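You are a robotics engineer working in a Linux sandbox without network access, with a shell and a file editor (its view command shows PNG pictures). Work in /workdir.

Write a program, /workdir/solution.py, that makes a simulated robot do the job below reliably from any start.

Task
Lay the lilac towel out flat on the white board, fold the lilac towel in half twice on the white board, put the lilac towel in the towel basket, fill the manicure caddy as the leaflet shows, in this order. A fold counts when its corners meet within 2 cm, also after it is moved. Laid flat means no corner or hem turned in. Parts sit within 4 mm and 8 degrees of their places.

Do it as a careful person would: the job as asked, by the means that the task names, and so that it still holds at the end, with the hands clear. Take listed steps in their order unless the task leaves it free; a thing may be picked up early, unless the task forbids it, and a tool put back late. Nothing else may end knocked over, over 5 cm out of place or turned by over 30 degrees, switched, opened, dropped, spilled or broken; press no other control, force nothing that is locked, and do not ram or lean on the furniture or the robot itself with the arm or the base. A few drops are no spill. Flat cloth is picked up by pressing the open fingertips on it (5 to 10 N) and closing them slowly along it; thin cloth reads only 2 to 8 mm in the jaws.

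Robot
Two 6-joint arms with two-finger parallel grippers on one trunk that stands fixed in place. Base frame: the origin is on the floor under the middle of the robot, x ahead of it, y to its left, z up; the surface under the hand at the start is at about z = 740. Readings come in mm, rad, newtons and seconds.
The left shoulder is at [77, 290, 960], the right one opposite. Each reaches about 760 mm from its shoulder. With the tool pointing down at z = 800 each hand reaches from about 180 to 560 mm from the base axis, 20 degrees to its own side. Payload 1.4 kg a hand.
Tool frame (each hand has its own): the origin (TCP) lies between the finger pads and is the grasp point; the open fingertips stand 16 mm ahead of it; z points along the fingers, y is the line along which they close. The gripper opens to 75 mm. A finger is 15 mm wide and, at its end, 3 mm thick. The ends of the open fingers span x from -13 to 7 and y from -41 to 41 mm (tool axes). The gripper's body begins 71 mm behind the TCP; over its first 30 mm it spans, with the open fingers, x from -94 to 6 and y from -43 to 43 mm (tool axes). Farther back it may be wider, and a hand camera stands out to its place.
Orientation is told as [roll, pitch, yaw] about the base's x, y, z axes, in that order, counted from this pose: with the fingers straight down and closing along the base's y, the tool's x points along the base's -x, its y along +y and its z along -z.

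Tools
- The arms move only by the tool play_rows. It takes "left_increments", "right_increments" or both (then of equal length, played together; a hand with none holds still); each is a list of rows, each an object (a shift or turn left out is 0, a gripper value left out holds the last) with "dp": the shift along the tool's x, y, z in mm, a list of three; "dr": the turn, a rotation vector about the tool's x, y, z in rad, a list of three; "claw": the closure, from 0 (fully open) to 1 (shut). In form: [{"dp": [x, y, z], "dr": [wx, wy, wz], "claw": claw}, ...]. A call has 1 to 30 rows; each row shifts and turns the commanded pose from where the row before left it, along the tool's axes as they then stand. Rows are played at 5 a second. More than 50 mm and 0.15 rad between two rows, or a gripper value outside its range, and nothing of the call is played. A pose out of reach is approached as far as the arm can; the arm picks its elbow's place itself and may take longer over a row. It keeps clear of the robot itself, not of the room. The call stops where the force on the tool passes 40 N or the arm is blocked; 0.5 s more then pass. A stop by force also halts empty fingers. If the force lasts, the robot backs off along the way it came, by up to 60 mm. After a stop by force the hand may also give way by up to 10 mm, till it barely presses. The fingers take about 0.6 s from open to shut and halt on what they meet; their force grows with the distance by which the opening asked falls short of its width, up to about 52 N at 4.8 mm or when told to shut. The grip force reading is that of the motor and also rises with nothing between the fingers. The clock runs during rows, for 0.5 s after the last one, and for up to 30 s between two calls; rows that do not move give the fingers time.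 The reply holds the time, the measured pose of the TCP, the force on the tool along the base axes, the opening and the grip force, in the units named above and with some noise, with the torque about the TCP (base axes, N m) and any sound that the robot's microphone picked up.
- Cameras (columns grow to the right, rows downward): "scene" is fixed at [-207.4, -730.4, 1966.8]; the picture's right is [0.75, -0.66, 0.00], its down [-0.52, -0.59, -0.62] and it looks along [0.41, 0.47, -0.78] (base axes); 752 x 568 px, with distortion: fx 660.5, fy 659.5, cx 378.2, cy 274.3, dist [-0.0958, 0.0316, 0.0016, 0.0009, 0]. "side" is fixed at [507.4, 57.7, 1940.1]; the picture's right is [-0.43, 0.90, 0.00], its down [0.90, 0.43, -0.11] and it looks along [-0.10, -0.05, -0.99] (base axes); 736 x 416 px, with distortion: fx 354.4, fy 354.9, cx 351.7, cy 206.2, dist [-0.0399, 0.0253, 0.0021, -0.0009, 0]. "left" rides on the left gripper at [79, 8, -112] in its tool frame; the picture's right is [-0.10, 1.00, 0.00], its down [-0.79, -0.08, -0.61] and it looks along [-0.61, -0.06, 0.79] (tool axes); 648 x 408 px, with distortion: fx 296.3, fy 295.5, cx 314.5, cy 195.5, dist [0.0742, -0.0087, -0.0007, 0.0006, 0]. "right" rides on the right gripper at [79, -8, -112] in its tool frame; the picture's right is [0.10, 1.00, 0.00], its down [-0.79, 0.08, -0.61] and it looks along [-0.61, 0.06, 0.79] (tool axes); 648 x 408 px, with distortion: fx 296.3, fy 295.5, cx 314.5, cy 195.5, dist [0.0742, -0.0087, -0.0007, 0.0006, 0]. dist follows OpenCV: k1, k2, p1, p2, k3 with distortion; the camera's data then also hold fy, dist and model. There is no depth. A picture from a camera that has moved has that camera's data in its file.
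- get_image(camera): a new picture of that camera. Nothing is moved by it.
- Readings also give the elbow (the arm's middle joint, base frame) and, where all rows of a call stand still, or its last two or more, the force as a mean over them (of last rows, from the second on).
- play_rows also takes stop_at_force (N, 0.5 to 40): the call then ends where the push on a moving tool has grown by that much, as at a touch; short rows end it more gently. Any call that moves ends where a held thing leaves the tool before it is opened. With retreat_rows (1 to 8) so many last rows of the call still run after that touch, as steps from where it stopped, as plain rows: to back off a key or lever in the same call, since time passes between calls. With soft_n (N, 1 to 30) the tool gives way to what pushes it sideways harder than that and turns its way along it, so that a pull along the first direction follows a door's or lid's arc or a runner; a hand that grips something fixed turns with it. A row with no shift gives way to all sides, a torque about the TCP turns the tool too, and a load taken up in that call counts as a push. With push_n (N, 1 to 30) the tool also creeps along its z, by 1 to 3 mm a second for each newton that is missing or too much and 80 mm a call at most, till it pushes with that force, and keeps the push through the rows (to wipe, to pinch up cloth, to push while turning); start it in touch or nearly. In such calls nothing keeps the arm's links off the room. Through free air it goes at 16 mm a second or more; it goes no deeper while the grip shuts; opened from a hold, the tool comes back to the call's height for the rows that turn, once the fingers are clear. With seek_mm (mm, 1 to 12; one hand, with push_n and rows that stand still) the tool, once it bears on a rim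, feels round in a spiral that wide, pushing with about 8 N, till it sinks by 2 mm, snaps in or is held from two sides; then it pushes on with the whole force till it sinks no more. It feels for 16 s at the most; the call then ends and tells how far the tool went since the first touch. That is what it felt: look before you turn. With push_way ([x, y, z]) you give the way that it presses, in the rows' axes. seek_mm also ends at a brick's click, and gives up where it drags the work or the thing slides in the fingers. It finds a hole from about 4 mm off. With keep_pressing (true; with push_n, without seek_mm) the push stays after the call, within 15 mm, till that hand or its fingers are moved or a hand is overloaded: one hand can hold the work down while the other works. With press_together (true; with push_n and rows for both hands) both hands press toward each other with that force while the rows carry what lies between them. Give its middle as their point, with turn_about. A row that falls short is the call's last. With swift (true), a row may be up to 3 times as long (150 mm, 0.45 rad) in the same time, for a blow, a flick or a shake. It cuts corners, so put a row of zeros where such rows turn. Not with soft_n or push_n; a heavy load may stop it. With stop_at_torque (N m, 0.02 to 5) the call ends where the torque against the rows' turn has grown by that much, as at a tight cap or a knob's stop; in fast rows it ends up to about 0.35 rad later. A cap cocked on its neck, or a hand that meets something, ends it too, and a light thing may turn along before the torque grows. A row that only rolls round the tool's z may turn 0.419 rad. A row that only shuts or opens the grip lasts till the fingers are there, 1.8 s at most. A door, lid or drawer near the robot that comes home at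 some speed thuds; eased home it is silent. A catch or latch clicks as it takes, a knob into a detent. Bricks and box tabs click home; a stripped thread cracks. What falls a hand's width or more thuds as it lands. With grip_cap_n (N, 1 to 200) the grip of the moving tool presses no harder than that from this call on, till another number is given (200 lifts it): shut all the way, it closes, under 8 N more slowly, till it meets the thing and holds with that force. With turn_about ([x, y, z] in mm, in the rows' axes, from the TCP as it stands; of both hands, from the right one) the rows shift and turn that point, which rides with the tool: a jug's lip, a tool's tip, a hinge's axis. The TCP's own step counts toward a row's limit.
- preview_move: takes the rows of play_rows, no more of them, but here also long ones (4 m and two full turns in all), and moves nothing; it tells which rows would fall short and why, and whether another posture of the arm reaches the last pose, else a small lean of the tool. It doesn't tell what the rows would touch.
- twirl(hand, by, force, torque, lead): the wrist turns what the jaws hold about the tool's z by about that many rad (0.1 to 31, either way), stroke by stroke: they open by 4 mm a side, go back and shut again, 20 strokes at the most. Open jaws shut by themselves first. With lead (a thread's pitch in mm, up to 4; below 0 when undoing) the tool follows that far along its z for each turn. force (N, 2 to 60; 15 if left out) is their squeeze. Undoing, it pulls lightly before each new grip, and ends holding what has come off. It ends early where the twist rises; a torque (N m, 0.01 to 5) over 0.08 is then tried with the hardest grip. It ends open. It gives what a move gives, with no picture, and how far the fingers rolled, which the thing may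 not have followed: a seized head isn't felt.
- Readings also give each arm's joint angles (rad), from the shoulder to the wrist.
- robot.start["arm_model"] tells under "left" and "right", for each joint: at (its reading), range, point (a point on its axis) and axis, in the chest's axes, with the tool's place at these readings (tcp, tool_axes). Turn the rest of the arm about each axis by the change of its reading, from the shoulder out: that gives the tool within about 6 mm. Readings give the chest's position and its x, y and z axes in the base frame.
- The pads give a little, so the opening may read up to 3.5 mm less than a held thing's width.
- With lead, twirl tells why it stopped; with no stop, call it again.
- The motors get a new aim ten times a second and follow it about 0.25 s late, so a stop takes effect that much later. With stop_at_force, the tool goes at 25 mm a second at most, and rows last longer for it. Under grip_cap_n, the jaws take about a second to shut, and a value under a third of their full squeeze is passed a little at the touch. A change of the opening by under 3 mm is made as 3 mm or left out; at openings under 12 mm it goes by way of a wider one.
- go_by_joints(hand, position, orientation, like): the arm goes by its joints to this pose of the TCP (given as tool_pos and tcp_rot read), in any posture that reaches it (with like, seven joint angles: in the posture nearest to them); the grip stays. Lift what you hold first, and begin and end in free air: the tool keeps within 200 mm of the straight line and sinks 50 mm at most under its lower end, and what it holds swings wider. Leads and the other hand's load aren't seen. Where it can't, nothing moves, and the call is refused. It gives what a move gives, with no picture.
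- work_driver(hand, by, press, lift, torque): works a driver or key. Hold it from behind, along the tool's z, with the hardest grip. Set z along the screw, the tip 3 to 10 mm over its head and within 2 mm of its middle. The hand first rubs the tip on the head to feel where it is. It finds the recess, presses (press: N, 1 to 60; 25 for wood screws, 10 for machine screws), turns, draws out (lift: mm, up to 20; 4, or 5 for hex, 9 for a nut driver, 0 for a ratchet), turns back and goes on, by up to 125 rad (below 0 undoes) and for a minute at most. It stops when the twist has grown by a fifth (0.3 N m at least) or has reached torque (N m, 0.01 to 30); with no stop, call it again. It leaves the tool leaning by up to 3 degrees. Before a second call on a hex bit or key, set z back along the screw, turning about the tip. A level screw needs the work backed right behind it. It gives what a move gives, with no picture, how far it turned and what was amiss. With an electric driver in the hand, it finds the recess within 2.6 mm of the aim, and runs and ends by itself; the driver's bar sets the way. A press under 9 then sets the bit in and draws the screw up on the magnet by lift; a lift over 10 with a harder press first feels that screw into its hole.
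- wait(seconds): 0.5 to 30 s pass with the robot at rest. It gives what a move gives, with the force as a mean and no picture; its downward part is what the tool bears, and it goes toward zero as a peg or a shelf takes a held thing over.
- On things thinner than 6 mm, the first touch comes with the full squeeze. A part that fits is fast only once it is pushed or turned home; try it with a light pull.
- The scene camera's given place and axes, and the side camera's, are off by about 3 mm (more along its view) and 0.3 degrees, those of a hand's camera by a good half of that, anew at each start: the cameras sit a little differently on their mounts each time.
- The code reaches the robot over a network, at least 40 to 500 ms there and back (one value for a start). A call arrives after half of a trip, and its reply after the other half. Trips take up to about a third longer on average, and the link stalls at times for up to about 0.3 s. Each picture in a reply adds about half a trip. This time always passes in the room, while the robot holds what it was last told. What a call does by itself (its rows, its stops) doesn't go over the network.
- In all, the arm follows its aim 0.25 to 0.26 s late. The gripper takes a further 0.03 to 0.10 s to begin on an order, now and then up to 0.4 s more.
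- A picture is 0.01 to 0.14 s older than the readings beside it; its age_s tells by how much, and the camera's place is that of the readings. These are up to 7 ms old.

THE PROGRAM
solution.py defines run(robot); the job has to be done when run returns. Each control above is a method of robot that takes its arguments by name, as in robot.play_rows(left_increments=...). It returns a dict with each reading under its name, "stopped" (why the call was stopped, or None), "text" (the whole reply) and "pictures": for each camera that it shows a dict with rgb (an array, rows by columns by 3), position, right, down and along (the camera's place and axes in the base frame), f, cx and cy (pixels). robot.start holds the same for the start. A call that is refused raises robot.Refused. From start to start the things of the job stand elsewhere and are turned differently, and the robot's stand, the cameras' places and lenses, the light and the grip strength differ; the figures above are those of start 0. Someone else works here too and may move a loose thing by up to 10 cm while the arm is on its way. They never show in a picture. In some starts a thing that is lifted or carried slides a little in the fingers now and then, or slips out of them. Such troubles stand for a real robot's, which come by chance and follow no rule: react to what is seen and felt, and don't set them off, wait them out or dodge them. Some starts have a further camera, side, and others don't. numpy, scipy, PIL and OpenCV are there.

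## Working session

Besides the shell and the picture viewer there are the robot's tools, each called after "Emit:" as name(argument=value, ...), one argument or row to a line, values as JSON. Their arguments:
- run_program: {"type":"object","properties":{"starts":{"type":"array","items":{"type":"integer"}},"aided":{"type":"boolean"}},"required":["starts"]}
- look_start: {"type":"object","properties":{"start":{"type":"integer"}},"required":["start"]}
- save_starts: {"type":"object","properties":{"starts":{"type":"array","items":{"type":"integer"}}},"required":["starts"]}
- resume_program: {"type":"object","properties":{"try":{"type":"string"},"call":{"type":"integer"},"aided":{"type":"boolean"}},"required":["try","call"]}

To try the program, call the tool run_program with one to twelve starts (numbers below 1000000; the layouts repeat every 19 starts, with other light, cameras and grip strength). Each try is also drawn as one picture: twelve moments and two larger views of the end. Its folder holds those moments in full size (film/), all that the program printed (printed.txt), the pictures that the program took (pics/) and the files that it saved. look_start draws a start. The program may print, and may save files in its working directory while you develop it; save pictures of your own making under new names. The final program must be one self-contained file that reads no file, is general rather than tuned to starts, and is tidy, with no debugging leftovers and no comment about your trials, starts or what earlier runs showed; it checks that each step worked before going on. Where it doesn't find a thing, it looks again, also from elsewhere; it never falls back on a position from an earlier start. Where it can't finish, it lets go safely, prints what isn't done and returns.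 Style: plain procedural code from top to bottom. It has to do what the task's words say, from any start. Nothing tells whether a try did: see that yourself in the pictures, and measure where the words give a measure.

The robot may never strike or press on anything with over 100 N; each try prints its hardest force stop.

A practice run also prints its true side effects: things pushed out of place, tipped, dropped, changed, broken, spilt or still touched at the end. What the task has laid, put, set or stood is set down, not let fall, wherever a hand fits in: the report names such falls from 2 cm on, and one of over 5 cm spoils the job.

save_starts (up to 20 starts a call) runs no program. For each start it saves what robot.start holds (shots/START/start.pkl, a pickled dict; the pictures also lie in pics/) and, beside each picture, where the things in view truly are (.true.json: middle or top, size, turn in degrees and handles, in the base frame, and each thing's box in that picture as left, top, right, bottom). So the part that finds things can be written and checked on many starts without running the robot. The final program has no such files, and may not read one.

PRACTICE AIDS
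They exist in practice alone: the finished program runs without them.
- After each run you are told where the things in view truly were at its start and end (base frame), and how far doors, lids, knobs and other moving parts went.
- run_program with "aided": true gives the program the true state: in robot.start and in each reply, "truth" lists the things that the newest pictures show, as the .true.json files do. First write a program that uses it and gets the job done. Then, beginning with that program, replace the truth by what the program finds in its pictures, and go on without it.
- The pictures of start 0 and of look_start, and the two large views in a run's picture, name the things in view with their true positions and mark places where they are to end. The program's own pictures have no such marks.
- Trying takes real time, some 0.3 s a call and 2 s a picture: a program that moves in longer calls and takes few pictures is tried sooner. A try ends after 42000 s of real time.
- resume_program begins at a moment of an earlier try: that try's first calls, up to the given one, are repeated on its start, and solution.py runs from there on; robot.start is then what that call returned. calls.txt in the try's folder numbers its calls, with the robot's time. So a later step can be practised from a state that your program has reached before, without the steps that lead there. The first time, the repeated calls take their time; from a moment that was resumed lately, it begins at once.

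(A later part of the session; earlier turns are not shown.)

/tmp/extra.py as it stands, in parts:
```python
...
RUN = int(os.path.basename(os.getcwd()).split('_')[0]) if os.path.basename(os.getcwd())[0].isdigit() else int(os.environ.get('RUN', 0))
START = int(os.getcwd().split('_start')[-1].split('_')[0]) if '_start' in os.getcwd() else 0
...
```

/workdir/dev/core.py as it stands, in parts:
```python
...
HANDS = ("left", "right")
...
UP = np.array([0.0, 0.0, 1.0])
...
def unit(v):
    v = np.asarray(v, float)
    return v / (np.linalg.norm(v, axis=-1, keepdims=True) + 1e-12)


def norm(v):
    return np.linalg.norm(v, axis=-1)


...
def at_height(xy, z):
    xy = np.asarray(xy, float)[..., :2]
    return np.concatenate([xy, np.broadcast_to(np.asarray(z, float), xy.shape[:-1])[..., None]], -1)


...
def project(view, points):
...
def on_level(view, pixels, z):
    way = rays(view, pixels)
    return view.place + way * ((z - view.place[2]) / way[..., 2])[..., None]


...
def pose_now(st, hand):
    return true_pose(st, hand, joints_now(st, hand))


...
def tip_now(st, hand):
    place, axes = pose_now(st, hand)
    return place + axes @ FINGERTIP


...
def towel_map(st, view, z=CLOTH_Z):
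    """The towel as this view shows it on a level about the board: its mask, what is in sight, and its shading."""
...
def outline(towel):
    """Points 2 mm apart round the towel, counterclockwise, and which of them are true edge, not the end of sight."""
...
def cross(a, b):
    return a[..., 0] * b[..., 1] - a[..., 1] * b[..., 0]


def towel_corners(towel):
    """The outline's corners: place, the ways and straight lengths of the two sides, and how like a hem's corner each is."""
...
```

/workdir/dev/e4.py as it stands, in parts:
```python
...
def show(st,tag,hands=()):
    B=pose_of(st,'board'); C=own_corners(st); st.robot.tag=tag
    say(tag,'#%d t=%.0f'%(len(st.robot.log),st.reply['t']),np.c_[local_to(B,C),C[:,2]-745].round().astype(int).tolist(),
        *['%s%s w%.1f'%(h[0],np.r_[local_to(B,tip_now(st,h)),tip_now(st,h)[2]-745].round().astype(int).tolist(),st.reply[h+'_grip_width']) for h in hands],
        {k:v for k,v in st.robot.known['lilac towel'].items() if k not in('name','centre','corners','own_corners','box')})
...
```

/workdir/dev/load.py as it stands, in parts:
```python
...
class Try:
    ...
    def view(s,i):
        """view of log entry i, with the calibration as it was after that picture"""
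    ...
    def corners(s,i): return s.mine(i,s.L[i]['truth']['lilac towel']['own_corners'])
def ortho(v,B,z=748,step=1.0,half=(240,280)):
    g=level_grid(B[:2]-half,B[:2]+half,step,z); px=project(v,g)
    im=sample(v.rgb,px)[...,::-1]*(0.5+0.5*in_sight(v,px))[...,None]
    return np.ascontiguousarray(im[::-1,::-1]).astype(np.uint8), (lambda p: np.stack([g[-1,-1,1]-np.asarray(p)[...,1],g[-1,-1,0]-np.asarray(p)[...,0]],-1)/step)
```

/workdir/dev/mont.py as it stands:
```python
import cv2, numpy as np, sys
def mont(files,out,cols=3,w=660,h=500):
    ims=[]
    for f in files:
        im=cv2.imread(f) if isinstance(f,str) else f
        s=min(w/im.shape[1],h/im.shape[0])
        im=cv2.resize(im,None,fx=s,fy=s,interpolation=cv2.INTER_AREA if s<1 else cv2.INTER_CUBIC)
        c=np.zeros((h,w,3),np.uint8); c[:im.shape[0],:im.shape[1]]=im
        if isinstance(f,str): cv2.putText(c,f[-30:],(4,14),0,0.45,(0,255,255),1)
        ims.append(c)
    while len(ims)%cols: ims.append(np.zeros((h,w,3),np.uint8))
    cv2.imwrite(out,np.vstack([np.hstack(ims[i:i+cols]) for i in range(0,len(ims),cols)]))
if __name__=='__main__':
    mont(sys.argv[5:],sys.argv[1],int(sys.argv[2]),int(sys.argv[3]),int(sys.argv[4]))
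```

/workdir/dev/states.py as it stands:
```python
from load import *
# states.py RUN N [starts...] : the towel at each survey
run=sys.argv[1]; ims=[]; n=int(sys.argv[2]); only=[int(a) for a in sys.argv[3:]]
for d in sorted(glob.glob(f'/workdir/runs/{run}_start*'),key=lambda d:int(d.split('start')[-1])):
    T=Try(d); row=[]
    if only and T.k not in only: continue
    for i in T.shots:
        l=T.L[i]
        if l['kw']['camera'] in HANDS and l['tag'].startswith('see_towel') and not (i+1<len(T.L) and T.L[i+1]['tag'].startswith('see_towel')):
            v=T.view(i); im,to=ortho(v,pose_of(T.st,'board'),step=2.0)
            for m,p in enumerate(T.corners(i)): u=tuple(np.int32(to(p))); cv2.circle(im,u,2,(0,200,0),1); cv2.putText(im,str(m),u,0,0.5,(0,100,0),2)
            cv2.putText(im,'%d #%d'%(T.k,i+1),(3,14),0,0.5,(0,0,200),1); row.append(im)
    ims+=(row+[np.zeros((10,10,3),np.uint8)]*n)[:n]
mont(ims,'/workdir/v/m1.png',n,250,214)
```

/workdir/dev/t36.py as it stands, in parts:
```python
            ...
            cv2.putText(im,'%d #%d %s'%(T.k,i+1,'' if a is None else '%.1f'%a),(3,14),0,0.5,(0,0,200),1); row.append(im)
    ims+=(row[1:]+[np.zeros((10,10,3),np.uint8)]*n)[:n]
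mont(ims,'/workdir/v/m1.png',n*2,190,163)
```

```bash
cd /workdir; cat > dev/show.sh <<'EOF'
#!/bin/sh
# show.sh RUN starts...
r=$1; shift
for k in "$@"; do echo "== $k"; sed -e 's/np.True_/T/; s/np.False_/F/; s/True/T/g; s/False/F/g; s/see_towel/SEE/; s/second_corner/2nd/; s/draw_out/draw/; s/spread_out/spread/; s/array//g' /workdir/runs/${r}_start$k/res.txt | tr -d "'" | sed 's/, /,/g; s/^ *//; s/ t=\([0-9]*\)+[0-9]*/ \1/' | grep -v "^locate\|^fold_over\|^find_basket\|^draw.*(T" | cut -c1-150; done
EOF
sh dev/show.sh 014 65 67 69 72 73 74
```

```text
== 65
SEE #0-3 0 (open 0.31 area 0.35,[0.18@2:65])
pinch #3-10 6 (T,[r w3.4 c2[8,9,44] 0.18 d45])
2nd left #12-14 31 None
SEE #17-20 39 (open 0.5 area 0.51,[0.15@2:81,0.35@0:70,0.34@0:2])
pinch #20-28 44 (T,[l w2.7 c0[2,-2,-4] 0.45 d45])
2nd right #30-32 70 0.81@2:3
pinch #32-39 73 (T,[r w4.9 c2[6,-1,15] 0.81 d45])
spread #39-50 85 (span 445,[l w2.7 c0[0,1,-7],r w2.5 c2[13,-3,10]])
2nd right #52-54 115 None
SEE #56-59 123 (open 0.59 area 0.62,[0.42@2:3,0.10@2:67,0.18@0:26,0.66@3:1])
pinch #59-67 128 (T,[l w4.0 c3[18,-1,15] 0.66 d36,r w4.0 c2[-13,-2,13] 0.42 d36])
spread #67-73 142 (span 339,[l w4.0 c3[14,-1,16],r w3.6 c2[-12,-1,11]])
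SEE #75-78 163 (open 0.87 area 0.89,[0.82@1:1,0.82@0:2])
pinch #78-86 172 (T,[l w5.0 c0[15,-3,3] 0.82 d36,r w4.1 c1[17,1,14] 0.82 d36])
spread #86-92 185 (span 345,[l w5.0 c0[11,-2,4],r w4.0 c1[17,1,13]])
SEE #94-97 210 (open 1.0 area 1.03,[0.87@2:0,0.44@1:6,0.88@0:6,0.24@3:1])
shape_of #97-97 217 (0,{area: 1.0,off: 0.9},[[118,181,3],[117,-183,7],[-157,-183,3],[-157,182,3]])
pinch #97-106 217 (T,[l w4.0 c3[-12,-1,19] 1.00 d36,r w4.9 c2[17,2,12] 1.00 d36])
fold_forward #97-116 217 (T,pairs [1,1,9,9] spread 366 (3d 366),[[15,185,3],[16,-181,5],[17,-180,11],[15,176,13]])
SEE #116-119 251 (open 0.52 area 0.52,[0.97@0:3,0.15@0:135])
shape_of #119-119 258 (1,{},[[15,185,3],[16,-181,5],[17,-180,11],[15,176,13]])
pinch #119-128 258 (T,[l w8.1 c3[-46,18,7] 1.00 d55])
fold_across #119-136 258 (T,pairs [2,2,9,13] spread 18 (3d 28),[[32,-167,27],[21,-178,3],[22,-176,9],[26,-185,15]])
SEE #136-139 290 (open 0.28 area 0.30,[0.63@0:185])
shape_of #139-139 296 (2,{},[[32,-167,27],[21,-178,3],[22,-176,9],[26,-185,15]])
pinch #141-148 300 (T,[r w8.3 c3[-41,-19,9] 1.00 d50])
put_away #139-153 296 (T,pairs [12,12,14,47] spread 57 (3d 59),[[-110,-465,22],[-79,-417,4],[-112,-451,3],[-123,-447,4]])
in_basket #153-155 334 (T,(([148.2,191.5]),([111.6, 79.5])),pairs [12,12,14,47] spread 57 (3d 59),[767,749,748,749])
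tend_towel #0-155 0 TOWEL DONE
== 67
SEE #0-3 0 (open 0.32 area 0.35,[0.13@2:68])
pinch #3-10 6 (T,[r w2.6 c2[-4,1,48] 0.13 d45])
2nd left #12-14 29 None
SEE #17-20 43 (open 0.5 area 0.49,[0.11@0:83,0.24@2:43,0.33@3:2,0.84@0:1])
pinch #20-28 51 (T,[l w4.8 c0[4,-2,14] 0.84 d45])
2nd right #31-33 87 0.75@1:19
pinch #33-41 91 (T,[r w4.1 c1[20,2,13] 0.75 d36])
spread #41-49 105 (span 334,[l w4.8 c0[-3,-2,10],r w4.1 c1[19,1,11]])
SEE #51-54 138 (open 1.0 area 1.02,[0.85@2:1,0.53@1:7,0.47@0:14,0.22@3:4])
shape_of #54-54 146 (0,{off: 0.9},[[148,192,14],[165,-163,8],[-111,-178,3],[-122,188,5]])
pinch #54-63 146 (T,[l w3.3 c3[20,-1,-1] 1.00 d36,r w4.4 c2[15,-1,2] 1.00 d36])
fold_forward #54-72 146 (T,pairs [10,10,16,16] spread 362 (3d 362),[[124,198,11],[137,-165,6],[135,-155,13],[111,188,10]])
SEE #72-75 174 (open 0.53 area 0.53,[0.66@2:138,0.75@0:8,0.12@3:124])
shape_of #75-75 181 (1,{off: 1.0},[[124,198,11],[137,-165,6],[135,-155,13],[111,188,10]])
fold_across #75-75 181 (F,pairs [10,10,16,16] spread 362 (3d 362),[[124,198,11],[137,-165,6],[135,-155,13],[111,188,10]])
pinch #75-84 181 (T,[l w4.1 c2[-53,52,81] 0.66 d45])
2nd right #87-89 218 0.45@0:5
pinch #89-97 221 (T,[r w2.6 c0[-3,-1,-8] 0.45 d45])
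spread #97-106 235 (span 357,[l w3.3 c2[23,-17,-45],r w2.6 c0[-6,-1,-9]])
SEE #108-111 270 (open 0.46 area 0.50,[0.29@3:11])
pinch #111-118 277 (T,[r w4.1 c0[-10,1,-9] 0.55 d45])
2nd left #120-122 300 0.31@1:17
pinch #122-129 304 (T,[l w4.1 c1[17,-1,14] 0.31 d36])
spread #129-135 317 (span 325,[l w4.1 c1[17,-1,8],r w4.1 c0[-11,4,-11]])
SEE #137-140 339 (open 0.86 area 0.87,[0.77@3:1,0.10@1:37,0.28@2:4])
pinch #140-148 347 (T,[l w3.0 c2[0,-2,15] 0.28 d45,r w4.4 c3[18,1,4] 0.77 d36])
spread #148-154 361 (span 338,[l w2.6 c2[-1,-1,10],r w4.4 c3[16,0,5]])
cloth stopped Late()
== 69
SEE #0-3 0 (open 0.32 area 0.34,[0.16@2:68])
pinch #3-10 6 (T,[r w4.2 c2[3,-5,46] 0.16 d45])
2nd left #12-14 32 None
SEE #17-20 42 (open 0.42 area 0.42,[0.10@2:30,0.81@0:4])
pinch #20-28 48 (T,[l w4.0 c0[2,1,11] 0.81 d45])
2nd right #30-32 76 0.08@1:59
pinch #32-40 80 (T,[r w5.9 c1[45,-7,35] 0.08 d45])
spread #40-46 96 (span 293,[l w3.0 c0[1,-2,8],r w3.9 c1[38,44,10]])
SEE #48-51 118 (open 1.0 area 1.00,[0.82@2:1,0.90@1:3,0.92@0:3,0.92@3:0])
shape_of #51-51 125 (0,{off: 1.0},[[109,160,3],[132,-195,3],[-145,-215,3],[-163,153,3]])
pinch #51-60 125 (T,[l w4.9 c3[24,1,18] 1.00 d36,r w5.1 c2[12,2,1] 1.00 d36])
fold_forward #51-70 125 (T,pairs [7,7,12,12] spread 363 (3d 363),[[26,163,3],[42,-200,3],[37,-194,13],[25,151,15]])
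SEE #70-73 164 (open 0.52 area 0.52,[0.86@0:5,0.27@0:137])
shape_of #73-73 171 (1,{off: 1.0},[[26,163,3],[42,-200,3],[37,-194,13],[25,151,15]])
pinch #73-81 171 (T,[l w7.4 c3[-47,6,-2] 1.00 d55])
fold_across #73-89 171 (T,pairs [4,4,8,11] spread 18 (3d 27),[[41,-96,24],[46,-114,3],[41,-108,9],[39,-110,21]])
SEE #89-92 211 (open 0.27 area 0.30,[0.47@0:182])
shape_of #92-92 218 (2,{},[[41,-96,24],[46,-114,3],[41,-108,9],[39,-110,21]])
pinch #94-102 222 (T,[r w8.1 c3[-48,-9,0] 1.00 d50])
put_away #92-107 218 (T,pairs [4,4,5,11] spread 17 (3d 22),[[-108,-459,21],[-119,-457,3],[-123,-449,7],[-120,-452,15]])
in_basket #107-109 260 (T,(([153.1,189.4]),([111.3, 86.6])),pairs [4,4,5,11] spread 17 (3d 22),[766,748,752,760])
tend_towel #0-109 0 TOWEL DONE
== 72
SEE #0-3 0 (open 0.31 area 0.34,[0.27@2:67])
pinch #3-11 5 (T,[l w8.1 c1[4,-25,29] 0.03 d45])
2nd right #14-16 42 None
SEE #19-22 53 (open 0.29 area 0.32,[0.16@1:122])
pinch #22-30 59 (T,[l w3.3 c3[2,-8,6] 0.45 d45])
2nd right #33-35 97 0.14@2:3
pinch #35-42 101 (T,[r w2.8 c2[-3,2,-4] 0.14 d45])
spread #42-51 116 (span 322,[l w2.9 c3[12,0,0],r w2.8 c2[-5,1,-6]])
SEE #53-56 154 (open 0.79 area 0.81,[0.92@1:2,0.80@2:1,0.10@3:48,0.62@0:2])
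pinch #56-65 161 (T,[l w5.9 c0[22,-4,13] 0.62 d36,r w5.5 c1[23,1,14] 0.92 d36])
spread #65-71 180 (span 340,[l w3.9 c0[17,-1,11],r w5.3 c1[22,3,13]])
SEE #73-76 207 (open 1.0 area 1.03,[0.69@2:1,0.87@1:6,0.97@0:7,0.90@3:1])
shape_of #76-79 215 (None,{size: 4.6,skew: 2.8,blunt: 1.9,bent: 4.1,off: 1.3},[[116,197,9],[112,-168,10],[-159,-159,3],[-156,203,3]])
pinch #79-88 222 (T,[l w3.9 c3[21,2,14] 0.90 d36,r w5.1 c2[14,3,5] 0.69 d36])
spread #88-94 240 (span 341,[l w3.9 c3[16,2,13],r w5.0 c2[14,2,3]])
SEE #96-99 268 (open 1.0 area 1.02,[0.77@1:1,0.88@2:3,0.96@3:3,0.73@0:1])
shape_of #99-99 275 (0,{off: 0.9},[[-154,197,3],[-156,-170,3],[113,-169,4],[118,196,7]])
pinch #99-108 275 (T,[l w5.1 c0[22,0,17] 1.00 d36,r w5.3 c1[19,3,15] 1.00 d36])
fold_forward #99-118 275 (T,pairs [4,4,16,16] spread 362 (3d 362),[[-6,180,17],[-22,-166,17],[-18,-167,3],[-11,195,6]])
SEE #118-121 316 (open 0.52 area 0.51,[0.77@1:133,0.70@2:0,0.63@3:8,0.23@3:130])
shape_of #121-121 323 (1,{off: 1.0},[[-6,180,17],[-22,-166,17],[-18,-167,3],[-11,195,6]])
pinch #121-129 323 (T,[l w6.0 c3[-31,18,21] 1.00 d55])
fold_across #121-137 323 (T,pairs [1,1,7,9] spread 13 (3d 22),[[-20,-144,14],[-16,-138,10],[-15,-139,3],[-21,-131,23]])
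SEE #137-140 360 (open 0.27 area 0.29,[0.81@3:186])
shape_of #140-140 366 (2,{},[[-20,-144,14],[-16,-138,10],[-15,-139,3],[-21,-131,23]])
pinch #142-150 370 (T,[r w8.2 c1[-42,-22,9] 1.00 d50])
put_away #140-155 366 (T,pairs [2,2,4,4] spread 9 (3d 20),[[-112,-476,12],[-112,-474,7],[-105,-478,3],[-103,-475,23]])
in_basket #155-157 410 (T,(([143.4,189.5]),([99.7,79.3])),pairs [2,2,4,4] spread 9 (3d 20),[757,752,748,768])
tend_towel #0-157 0 TOWEL DONE
== 73
SEE #0-3 0 (open 0.32 area 0.34,[0.24@2:67])
pinch #3-10 6 (T,[r w2.4 c2[10,11,45] 0.24 d45])
2nd left #12-14 34 None
SEE #17-20 44 (open 0.49 area 0.50,[0.17@2:33,0.11@2:49,0.15@0:88,0.94@0:3,0.15@1:34])
pinch #20-28 51 (T,[l w3.0 c0[1,1,6] 0.94 d45])
2nd right #31-33 88 0.10@1:23
pinch #33-41 92 (T,[r w6.0 c1[-7,3,22] 0.10 d45])
spread #41-49 109 (span 335,[l w2.1 c0[-3,3,3],r w4.5 c1[-12,2,20]])
SEE #51-54 145 (open 0.99 area 1.01,[0.85@2:1,0.64@1:13,0.23@0:18,0.89@3:2])
shape_of #54-54 153 (0,{off: 1.0},[[113,185,12],[140,-170,12],[-117,-210,3],[-159,154,3]])
pinch #54-62 153 (T,[l w5.7 c3[22,0,17] 1.00 d36,r w4.8 c2[-10,-4,19] 1.00 d36])
fold_forward #54-71 153 (T,pairs [6,6,21,21] spread 357 (3d 357),[[-29,184,12],[8,-171,12],[3,-168,16],[-26,164,16]])
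SEE #71-74 194 (open 0.53 area 0.51,[0.71@2:129,0.21@0:9,0.26@0:136])
shape_of #74-74 203 (1,{off: 0.9},[[-29,184,12],[8,-171,12],[3,-168,16],[-26,164,16]])
pinch #74-82 203 (T,[l w7.5 c0[-37,21,20] 1.00 d55])
fold_across #74-90 203 (T,pairs [7,7,7,10] spread 17 (3d 17),[[14,-105,19],[7,-106,3],[1,-101,9],[11,-115,12]])
SEE #90-93 241 (open 0.28 area 0.29,[0.38@2:178])
shape_of #93-93 248 (2,{},[[14,-105,19],[7,-106,3],[1,-101,9],[11,-115,12]])
pinch #95-102 251 (T,[r w8.7 c2[-40,-4,8] 1.00 d50])
put_away #93-107 248 (T,pairs [4,4,10,18] spread 21 (3d 22),[[-140,-437,17],[-140,-441,6],[-130,-422,10],[-147,-431,5]])
in_basket #107-109 289 (T,(([158.3,191.4]),([109.6, 83.9])),pairs [4,4,10,18] spread 21 (3d 22),[762,751,755,750])
tend_towel #0-109 0 TOWEL DONE
== 74
SEE #0-3 0 (open 0.31 area 0.37,[])
pinch #3-11 5 (T,[r w2.6 c2[0,4,41] 0.09 d45])
2nd left #13-15 34 None
SEE #18-21 44 (open 0.45 area 0.45,[0.78@0:2])
pinch #21-29 50 (T,[l w2.6 c0[3,-1,16] 0.78 d45])
2nd right #32-34 87 0.45@2:15
pinch #34-41 91 (T,[r w4.1 c2[14,0,1] 0.45 d36])
spread #41-56 106 (span 456,[l w2.2 c0[-2,-2,19],r w3.7 c2[12,-1,-1]])
2nd right #58-60 167 None
SEE #62-65 175 (open 0.54 area 0.55,[0.17@2:7,0.13@3:42])
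pinch #65-73 182 (T,[l w4.1 c3[-17,-3,23] 0.13 d45])
2nd right #76-78 218 None
SEE #81-84 229 (open 0.41 area 0.46,[0.22@2:2])
pinch #84-93 236 (T,[l w6.7 c1[4,-1,19] 0.45 d45])
2nd right #97-99 278 0.18@3:65
pinch #99-107 282 (T,[r w7.4 c3[41,-5,-14] 0.18 d45])
spread #107-116 299 (span 389,[l w3.0 c1[13,-65,21],r w7.0 c3[39,8,-5]])
2nd right #118-120 338 0.62@0:18
pinch #120-128 342 (T,[r w5.2 c0[19,3,12] 0.62 d36])
spread #128-134 358 (span 349,[l w3.0 c1[-25,-53,26],r w5.2 c0[16,3,8]])
cloth stopped Late()
```

```bash
cd /workdir/dev; python3 - <<'EOF'
s=open('states.py').read()
s=s.replace("ims+=(row+[","ims+=(row[1:]+[").replace("250,214","int(os.environ.get('W',190)),int(int(os.environ.get('W',190))*0.857)")
open('states.py','w').write(s)
EOF
W=215 python3 states.py 014 7 58 61 63 65 67 72 74
```

```text
(no output)
```

View /workdir/v/m1.png

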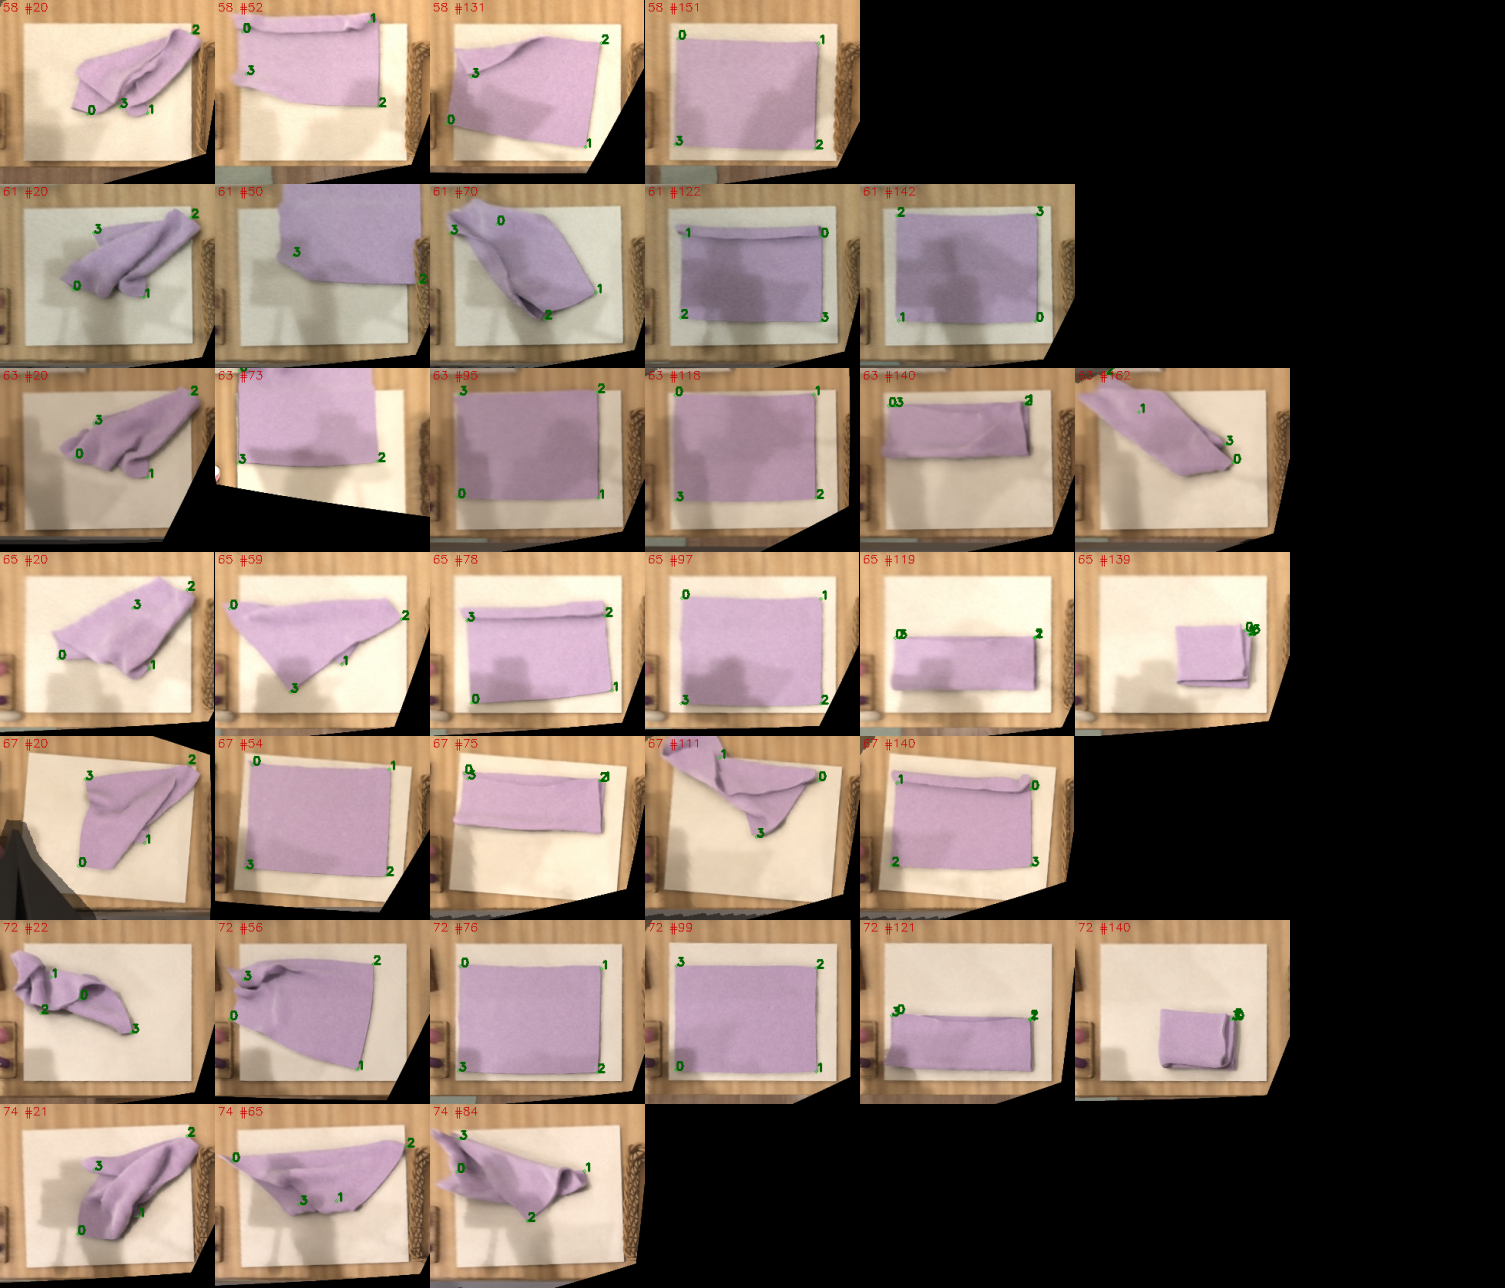

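```bash
cd /workdir/dev; cat > t40.py <<'EOF'
from load import *
# corners in the tool frame during a stretch of calls: t40.py RUN START hand a b
run,k,h,a,b=sys.argv[1],int(sys.argv[2]),sys.argv[3],int(sys.argv[4]),int(sys.argv[5])
T=Try(f'/workdir/runs/{run}_start{k}'); st=T.st
for i in range(a-1,b):
    l=T.L[i]
    if 't' not in l['r']: continue
    st.belief=l['belief']; st.seen_at=l['seen_at']; st.reply=l['r']; c=T.corners(i); tip=tip_now(st,h); R=pose_now(st,h)[1]
    print(k,i+1,l['tag'][:9],'tip',np.int32(tip),'z',np.round(R[:,2],2).tolist(),'w%.0f'%l['r'][h+'_grip_width'],[np.int32(np.round(p-tip)).tolist() for p in c])
EOF
python3 t40.py 014 65 right 144 153; python3 t40.py 014 57 right 97 106;  python3 t40.py 014 73 right 98 107
python3 - <<'EOF'
from load import *
ims=[]
for k in (57,60,62,65,69,72,73):
    T=Try(f'/workdir/runs/014_start{k}'); i=T.shots[-1]; v=T.view(i); c=T.corners(i)
    im,to=ortho(v,c.mean(0)+[70,50,0],z=758,step=0.8,half=(140,130))
    for m,p in enumerate(c): u=tuple(np.int32(to(on_level(v,project(v,p),758)))); cv2.circle(im,u,2,(0,200,0),1); cv2.putText(im,str(m),u,0,0.5,(0,100,0),1)
    cv2.putText(im,str(k),(3,14),0,0.5,(0,0,200),1); ims.append(im)
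mont(ims,'/workdir/v/m1.png',4,325,350)
EOF
```

```text
65 144 pinch tip [449 -75 797] z [0.16, 0.18, -0.97] w62 [[65, -3, -25], [54, -14, -49], [55, -12, -43], [59, -21, -37]]
65 145 pinch tip [449 -75 754] z [0.16, 0.18, -0.97] w62 [[66, -3, 18], [55, -14, -6], [56, -12, 0], [60, -21, 7]]
65 146 pinch tip [447 -77 750] z [0.15, 0.17, -0.97] w62 [[66, -1, 22], [56, -12, -2], [57, -10, 4], [60, -19, 11]]
65 147 pinch tip [448 -64 753] z [0.14, 0.15, -0.98] w8 [[65, -10, 35], [37, -31, -5], [50, -31, 3], [46, -24, 11]]
65 148 pinch tip [445 -67 777] z [0.14, 0.17, -0.98] w8 [[63, -6, 34], [34, -29, -7], [48, -28, -1], [43, -23, 9]]
65 149 put_away tip [451  29 974] z [0.32, 0.3, -0.9] w8 [[56, -12, 42], [18, -34, -22], [49, -28, 3], [41, -26, 13]]
65 150 put_away tip [ 522 -304  981] z [0.18, -0.16, -0.97] w8 [[0, -66, 32], [-28, -14, -25], [-23, -49, 4], [-20, -38, 13]]
65 151 put_away tip [ 394 -300  768] z [0.19, -0.16, -0.97] w8 [[-2, -67, 33], [9, -17, -20], [-22, -50, 5], [-20, -40, 13]]
65 152 put_away tip [ 393 -302  767] z [0.18, -0.16, -0.97] w45 [[-18, -68, 10], [10, -19, -19], [-23, -49, -16], [-31, -41, -4]]
65 153 put_away tip [ 394 -302  846] z [0.18, -0.16, -0.97] w45 [[-22, -74, -79], [10, -26, -97], [-24, -60, -98], [-35, -56, -97]]
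57 97 pinch tip [ 455 -180  794] z [0.17, 0.16, -0.97] w62 [[58, -7, -28], [56, -10, -47], [54, -10, -41], [48, -21, -29]]
57 98 pinch tip [ 456 -181  754] z [0.17, 0.16, -0.97] w62 [[57, -7, 14], [56, -10, -6], [54, -10, 0], [48, -20, 13]]
57 99 pinch tip [ 455 -182  749] z [0.17, 0.16, -0.97] w62 [[57, -4, 21], [57, -8, -1], [55, -8, 6], [48, -19, 19]]
57 100 pinch tip [ 460 -165  755] z [0.17, 0.14, -0.97] w9 [[47, -11, 45], [34, -29, -8], [41, -27, 6], [42, -25, 18]]
57 101 pinch tip [ 458 -164  782] z [0.17, 0.16, -0.97] w9 [[47, -10, 43], [23, -27, -28], [46, -18, 3], [40, -24, 15]]
57 102 put_away tip [471 -67 974] z [0.28, 0.22, -0.93] w9 [[44, -15, 46], [20, -38, -9], [51, -15, 10], [41, -27, 17]]
57 103 put_away tip [ 528 -454  982] z [0.26, -0.19, -0.95] w8 [[-12, -47, 42], [-34, -17, -9], [-12, -47, 6], [-22, -38, 10]]
57 104 put_away tip [ 404 -446  770] z [0.2, -0.18, -0.96] w8 [[-16, -44, 40], [-30, -18, -23], [-15, -44, 6], [-24, -35, 11]]
57 105 put_away tip [ 400 -444  767] z [0.19, -0.17, -0.97] w45 [[-26, -42, 39], [-32, -35, -19], [-18, -45, 7], [-37, -35, 18]]
57 106 put_away tip [ 400 -443  845] z [0.19, -0.17, -0.97] w45 [[-38, -50, -82], [-33, -41, -97], [-29, -45, -92], [-53, -38, -89]]
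73 98 pinch tip [ 476 -166  796] z [0.12, 0.2, -0.97] w62 [[61, 1, -33], [54, 0, -49], [48, 4, -43], [59, -9, -40]]
73 99 pinch tip [ 477 -166  755] z [0.12, 0.21, -0.97] w62 [[60, 2, 10], [53, 0, -7], [47, 4, -2], [58, -9, 2]]
73 100 pinch tip [ 476 -167  750] z [0.12, 0.2, -0.97] w62 [[60, 3, 18], [53, 1, 1], [47, 4, 5], [58, -8, 10]]
73 101 pinch tip [ 474 -147  754] z [0.12, 0.2, -0.97] w9 [[55, 1, 48], [41, -14, 19], [44, -1, 17], [51, -13, 19]]
73 102 pinch tip [ 472 -148  781] z [0.11, 0.21, -0.97] w9 [[54, 3, 45], [42, -12, 12], [43, 1, 14], [50, -10, 14]]
73 103 put_away tip [457 -50 976] z [0.23, 0.27, -0.94] w9 [[49, -1, 51], [34, -30, 7], [42, -1, 18], [49, -13, 20]]
73 104 put_away tip [ 561 -444  981] z [0.36, -0.2, -0.91] w8 [[-9, -56, 44], [-31, -33, 8], [-6, -41, 11], [-18, -43, 10]]
73 105 put_away tip [ 439 -448  771] z [0.22, -0.15, -0.96] w8 [[-9, -59, 41], [-23, -39, 7], [-5, -42, 8], [-16, -42, 7]]
73 106 put_away tip [ 433 -446  767] z [0.2, -0.14, -0.97] w45 [[-22, -57, 32], [-29, -58, -16], [-12, -45, 10], [-31, -49, 12]]
73 107 put_away tip [ 431 -445  846] z [0.2, -0.14, -0.97] w45 [[-25, -62, -84], [-25, -66, -95], [-16, -46, -91], [-33, -56, -96]]
```

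View /workdir/v/m1.png

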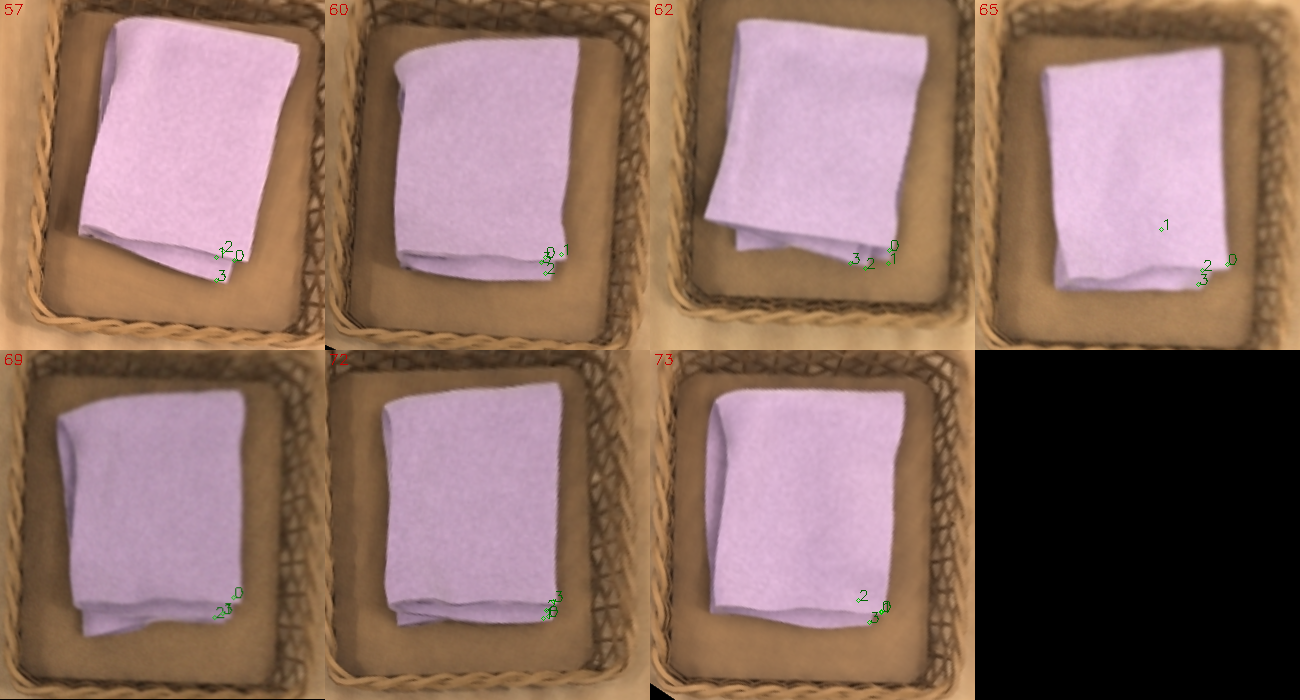

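```bash
cd /workdir/dev; python3 t40.py 014 62 left 60 73 | cut -c1-150;  python3 t40.py 014 67 left 62 72 | cut -c1-150; python3 t40.py 014 73 left 61 71 | cut -c1-150
python3 - <<'EOF'
from load import *
ims=[]
for k,a,b in ((62,64,73),(67,63,72),(58,152,154),(63,96,98),(72,77,79)):
    T=Try(f'/workdir/runs/014_start{k}')
    for i in T.shots:
        if a<=i+1<=b and (T.L[i]['kw']['camera']=='left' or k not in (62,67)):
            v=T.view(i); c=T.corners(i); im=v.rgb[:,:,::-1].copy()
            for m,p in enumerate(c): u=tuple(np.int32(project(v,p))); cv2.circle(im,u,3,(0,200,0),1); cv2.putText(im,str(m),u,0,0.7,(0,100,0),2)
            tw=towel_map(T.st,v)
            for q in towel_corners(tw): cv2.circle(im,tuple(np.int32(project(v,at_height(q.place,748)))),4,(0,0,255),2)
            for q in outline(tw)[0][::3]: cv2.circle(im,tuple(np.int32(project(v,at_height(q,748)))),1,(255,0,0),-1)
            cv2.putText(im,'%d #%d'%(k,i+1),(3,24),0,0.8,(0,0,200),2); ims.append(im)
mont(ims,'/workdir/v/m1.png',3,486,306)
EOF
```

```text
62 60 pinch tip [350 165 759] z [0.06, -0.05, -1.0] w43 [[255, 15, -11], [259, -343, -8], [-18, -349, -11], [-8, 19, -11]]
62 61 pinch tip [351 164 749] z [0.07, -0.05, -1.0] w43 [[254, 16, 0], [258, -342, 3], [-19, -348, 0], [-9, 20, 0]]
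62 62 pinch tip [350 164 747] z [0.07, -0.05, -1.0] w43 [[255, 16, 2], [259, -342, 5], [-18, -348, 2], [-8, 20, 3]]
62 63 pinch tip [359 165 747] z [0.05, -0.04, -1.0] w5 [[244, 16, 1], [239, -347, 4], [-7, -341, 11], [-1, 18, 18]]
62 64 pinch tip [359 165 777] z [0.06, -0.05, -1.0] w4 [[243, 16, -29], [236, -348, -26], [-7, -340, 8], [-2, 18, 15]]
62 65 fold_over tip [355 160 835] z [0.07, -0.05, -1.0] w4 [[162, 16, -87], [148, -345, -84], [-3, -336, 13], [-2, 17, 15]]
62 68 fold_over tip [468 147 776] z [0.06, -0.05, -1.0] w4 [[50, 29, -27], [36, -332, -24], [-11, -327, 8], [-1, 16, 17]]
62 71 fold_over tip [480 145 761] z [0.07, -0.04, -1.0] w4 [[40, 30, -12], [25, -331, -9], [-16, -326, 10], [0, 17, 16]]
62 72 fold_forw tip [482 144 760] z [0.07, -0.05, -1.0] w40 [[38, 31, -12], [23, -330, -9], [3, -321, 17], [17, 22, -7]]
62 73 fold_forw tip [480 144 838] z [0.07, -0.04, -1.0] w40 [[40, 30, -89], [25, -330, -86], [20, -323, -79], [19, 22, -84]]
67 62 pinch tip [293 117 746] z [0.04, -0.05, -1.0] w4 [[246, 3, 9], [227, -359, 5], [-18, -340, 14], [-2, 16, 18]]
67 63 pinch tip [292 116 777] z [0.06, -0.06, -1.0] w3 [[248, 5, -22], [229, -356, -26], [-13, -337, 12], [-1, 17, 16]]
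67 64 fold_over tip [363 110 839] z [0.06, -0.05, -1.0] w3 [[157, 14, -83], [139, -348, -86], [-12, -334, 13], [-2, 15, 18]]
67 67 fold_over tip [477  99 777] z [0.06, -0.05, -1.0] w3 [[41, 27, -21], [24, -335, -24], [-20, -328, 11], [-2, 18, 18]]
67 70 fold_over tip [484  96 762] z [0.07, -0.05, -1.0] w3 [[34, 30, -7], [17, -331, -9], [-17, -327, 13], [-3, 19, 17]]
67 71 fold_forw tip [486  95 762] z [0.07, -0.06, -1.0] w40 [[32, 31, -7], [14, -331, -10], [-1, -318, 19], [18, 23, -8]]
67 72 fold_forw tip [486  95 842] z [0.07, -0.05, -1.0] w40 [[33, 31, -86], [16, -331, -91], [14, -321, -84], [19, 23, -87]]
73 61 pinch tip [371  66 747] z [0.06, -0.03, -1.0] w6 [[232, 65, 10], [297, -288, 10], [64, -339, 1], [-4, 17, 1]]
73 62 pinch tip [371  65 774] z [0.07, -0.03, -1.0] w6 [[231, 65, -17], [295, -290, -17], [63, -337, 0], [-3, 18, -2]]
73 63 fold_over tip [333  77 838] z [0.07, -0.03, -1.0] w6 [[140, 42, -81], [200, -311, -82], [56, -334, -7], [-5, 17, -2]]
73 66 fold_over tip [436  80 774] z [0.08, -0.03, -1.0] w6 [[36, 40, -17], [96, -313, -18], [52, -320, -2], [-5, 16, -1]]
73 69 fold_over tip [445  81 759] z [0.08, -0.03, -1.0] w6 [[29, 39, -4], [91, -313, -3], [55, -320, 0], [-5, 16, -1]]
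73 70 fold_forw tip [447  80 758] z [0.08, -0.04, -1.0] w40 [[28, 40, -2], [89, -312, -2], [70, -311, 16], [14, 15, 21]]
73 71 fold_forw tip [445  82 836] z [0.07, -0.03, -1.0] w40 [[29, 38, -79], [90, -314, -79], [85, -311, -75], [34, 18, -75]]
```

View /workdir/v/m1.png

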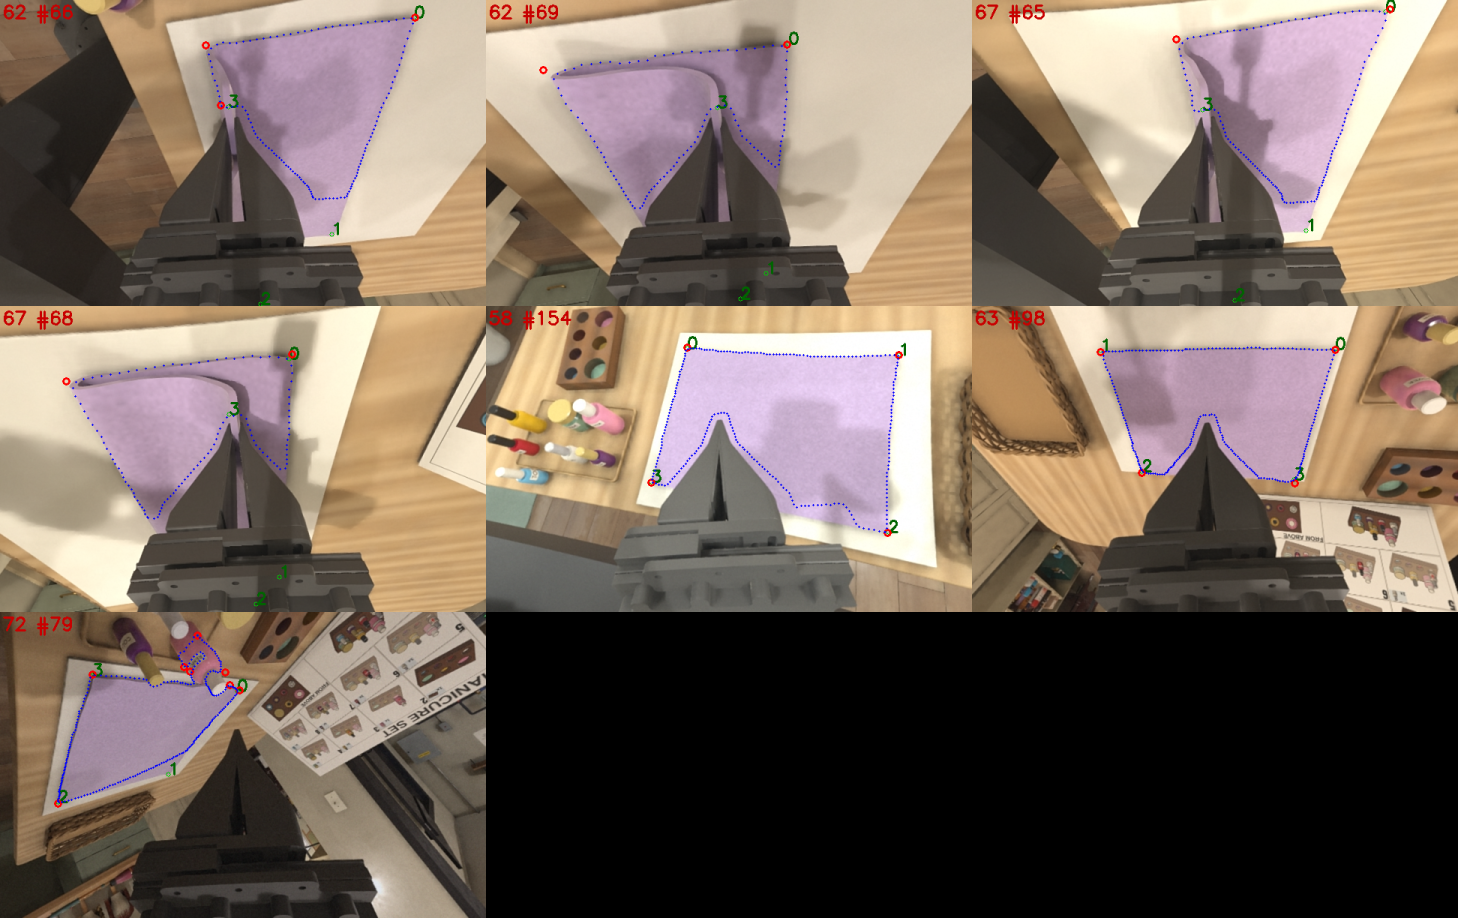

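```bash
cd /workdir/dev; cat > t41.py <<'EOF'
from load import *
# fold pinches: measured depth against the overhang after release
for run in sys.argv[1:]:
  for d in sorted(glob.glob(f'/workdir/runs/{run}_start*'),key=lambda d:int(d.split('start')[-1])):
    T=Try(d); st=T.st; L=T.L
    def at(i,h):
        l=L[i]; st.belief=l['belief']; st.seen_at=l['seen_at']; st.reply=l['r']; return tip_now(st,h),T.corners(i),pose_now(st,h)[1]
    for i,l in enumerate(L):
        if l['tag']=='fold_over' and L[i-1]['tag']=='pinch':
            j=i
            while L[j]['tag']=='fold_over': j+=1
            two='right_increments' in l['kw']
            for h in HANDS if two else ['left']:
                t0,c0,R=at(i-3,h); t1,c1,_=at(i-2,h); t2,c2,_=at(j-1 if 't' in L[j-1]['r'] else j,h); t3,c3,_=at(j+1,h)
                inw=unit(R[:,1]*[1,1,0]); inw*=np.sign(inw@(c0.mean(0)-t0)); side=np.cross(UP,inw); side*=np.sign(side@(c0.mean(0)-t0) if two else -side[0])
                order=np.argsort(norm(c0-t0))
                if two:
                    k=order[0]; far=[m for m in order[1:] if abs((c0[m]-c0[k])@side)<100][0]
                    print(T.k,h[0],'edge-t0 %4.0f sweep %3.0f depth %3.0f drag %3.0f | flapz %3.0f | over %3.0f | aimed %3.0f result %3.0f | inset %3.0f -> %3.0f side %3.0f  z %2.0f'%((c0[k]-t0)@inw,(t1-t0)@inw,(t1-c0[k])@inw,(c1[far]-c0[far])@inw,c1[k][2]-t1[2],(c3[k]-t2)@inw,(c3[far]-t2)@inw,(c3[k]-c3[far])@inw,(t1-c0[k])@side,(t2-c3[k])@side,(c3[k]-c3[far])@side,c3[k][2]-745))
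                else:
                    a,b=sorted(order[:2],key=lambda m:c3[m][2]); lo,l2=sorted(order[2:],key=lambda m:c3[m][2])
                    print(T.k,'   2nd: edge-t0 %4.0f sweep %3.0f depth(top) %3.0f drag %3.0f | over top %3.0f 3rd %3.0f | aimed %3.0f | inset %3.0f -> %3.0f, target %3.0f'%((c0[b]-t0)@inw,(t1-t0)@inw,(t1-c0[b])@inw,(c1[lo]-c0[lo])@inw,(c3[b]-t2)@inw,(c3[a]-t2)@inw,(c3[lo]-t2)@inw,(t1-c0[b])@side,(t2-c3[b])@side,(t2-c3[lo])@side))
EOF
python3 t41.py 013 014 > /tmp/o; grep -v 2nd /tmp/o; grep 2nd /tmp/o
```

```text
41 l edge-t0  -13 sweep  11 depth  24 drag -11 | flapz  25 | over  29 | aimed  35 result  -6 | inset  15 ->  15 side  12  z  9
41 r edge-t0  -13 sweep   9 depth  23 drag -10 | flapz   1 | over  32 | aimed  36 result  -4 | inset  11 ->   8 side   4  z 21
57 l edge-t0  -11 sweep  11 depth  22 drag  -3 | flapz  14 | over  36 | aimed  39 result  -3 | inset  17 ->  14 side  15  z  9
57 r edge-t0  -13 sweep  11 depth  24 drag  -9 | flapz   2 | over  34 | aimed  38 result  -4 | inset  20 ->  14 side  -1  z 17
60 l edge-t0  -12 sweep  12 depth  24 drag   1 | flapz  13 | over  27 | aimed  33 result  -6 | inset  21 ->  19 side  12  z 17
60 r edge-t0   -9 sweep  12 depth  21 drag  -6 | flapz   2 | over  30 | aimed  34 result  -4 | inset  15 ->  11 side   0  z 21
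61 l edge-t0  -12 sweep  11 depth  23 drag  -9 | flapz   5 | over  27 | aimed  29 result  -2 | inset  12 ->  14 side  15  z 23
61 r edge-t0   -9 sweep  10 depth  19 drag -11 | flapz   3 | over  34 | aimed  37 result  -3 | inset  18 ->  15 side  -2  z 20
62 l edge-t0   -8 sweep   9 depth  18 drag  -2 | flapz  18 | over  19 | aimed  40 result -21 | inset  19 ->  21 side   9  z  9
62 r edge-t0  -12 sweep  10 depth  23 drag -11 | flapz  13 | over  32 | aimed  37 result  -5 | inset  19 ->   9 side   7  z 14
63 l edge-t0  -13 sweep  10 depth  23 drag  -9 | flapz   0 | over  37 | aimed  38 result  -1 | inset  19 ->  15 side  18  z 13
63 r edge-t0   -8 sweep  10 depth  18 drag  -7 | flapz  13 | over  35 | aimed  38 result  -3 | inset  22 ->   4 side   6  z 14
65 l edge-t0  -15 sweep  12 depth  28 drag -10 | flapz   1 | over  37 | aimed  37 result   0 | inset  18 ->  15 side   9  z 13
65 r edge-t0  -10 sweep  12 depth  22 drag  -8 | flapz   4 | over  37 | aimed  36 result   1 | inset  16 ->  14 side   1  z 11
67 l edge-t0  -10 sweep  10 depth  20 drag  -3 | flapz  18 | over  19 | aimed  32 result -13 | inset  17 ->  23 side   9  z 10
67 r edge-t0   -7 sweep  13 depth  20 drag  -9 | flapz  14 | over  33 | aimed  35 result  -2 | inset  21 ->   4 side  10  z 13
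69 l edge-t0  -10 sweep  13 depth  23 drag  -3 | flapz  -1 | over  37 | aimed  39 result  -1 | inset  21 ->  15 side  12  z 15
69 r edge-t0  -11 sweep  15 depth  26 drag  -9 | flapz  14 | over  32 | aimed  36 result  -5 | inset  19 ->  13 side   5  z 13
72 l edge-t0  -10 sweep   9 depth  20 drag  -6 | flapz   0 | over  41 | aimed  36 result   5 | inset  18 ->  16 side  15  z 17
72 r edge-t0  -15 sweep   8 depth  23 drag  -6 | flapz   1 | over  35 | aimed  39 result  -4 | inset  19 ->  14 side   1  z 17
73 l edge-t0  -12 sweep   9 depth  21 drag -13 | flapz   1 | over  37 | aimed  36 result   1 | inset  20 ->  12 side  21  z 16
73 r edge-t0  -13 sweep  13 depth  26 drag   1 | flapz   1 | over  30 | aimed  34 result  -4 | inset  18 ->   8 side   4  z 16
41    2nd: edge-t0  -22 sweep  16 depth(top)  38 drag -11 | over top  42 3rd  60 | aimed  55 | inset  57 ->  58, target  47
57    2nd: edge-t0  -20 sweep  11 depth(top)  31 drag -17 | over top  42 3rd  56 | aimed  45 | inset  61 ->  58, target  56
60    2nd: edge-t0  -23 sweep  16 depth(top)  39 drag -12 | over top  33 3rd  46 | aimed  38 | inset  62 ->  63, target  57
62    2nd: edge-t0  -20 sweep  14 depth(top)  34 drag -14 | over top  42 3rd  57 | aimed  54 | inset  61 ->  56, target  59
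65    2nd: edge-t0  -23 sweep  24 depth(top)  47 drag -11 | over top  39 3rd  57 | aimed  50 | inset  58 ->  57, target  46
69    2nd: edge-t0  -21 sweep  14 depth(top)  36 drag -13 | over top  43 3rd  57 | aimed  60 | inset  57 ->  52, target  57
72    2nd: edge-t0  -24 sweep  14 depth(top)  37 drag -14 | over top  42 3rd  55 | aimed  49 | inset  52 ->  50, target  56
73    2nd: edge-t0  -20 sweep  12 depth(top)  33 drag -12 | over top  45 3rd  55 | aimed  45 | inset  56 ->  52, target  45
```

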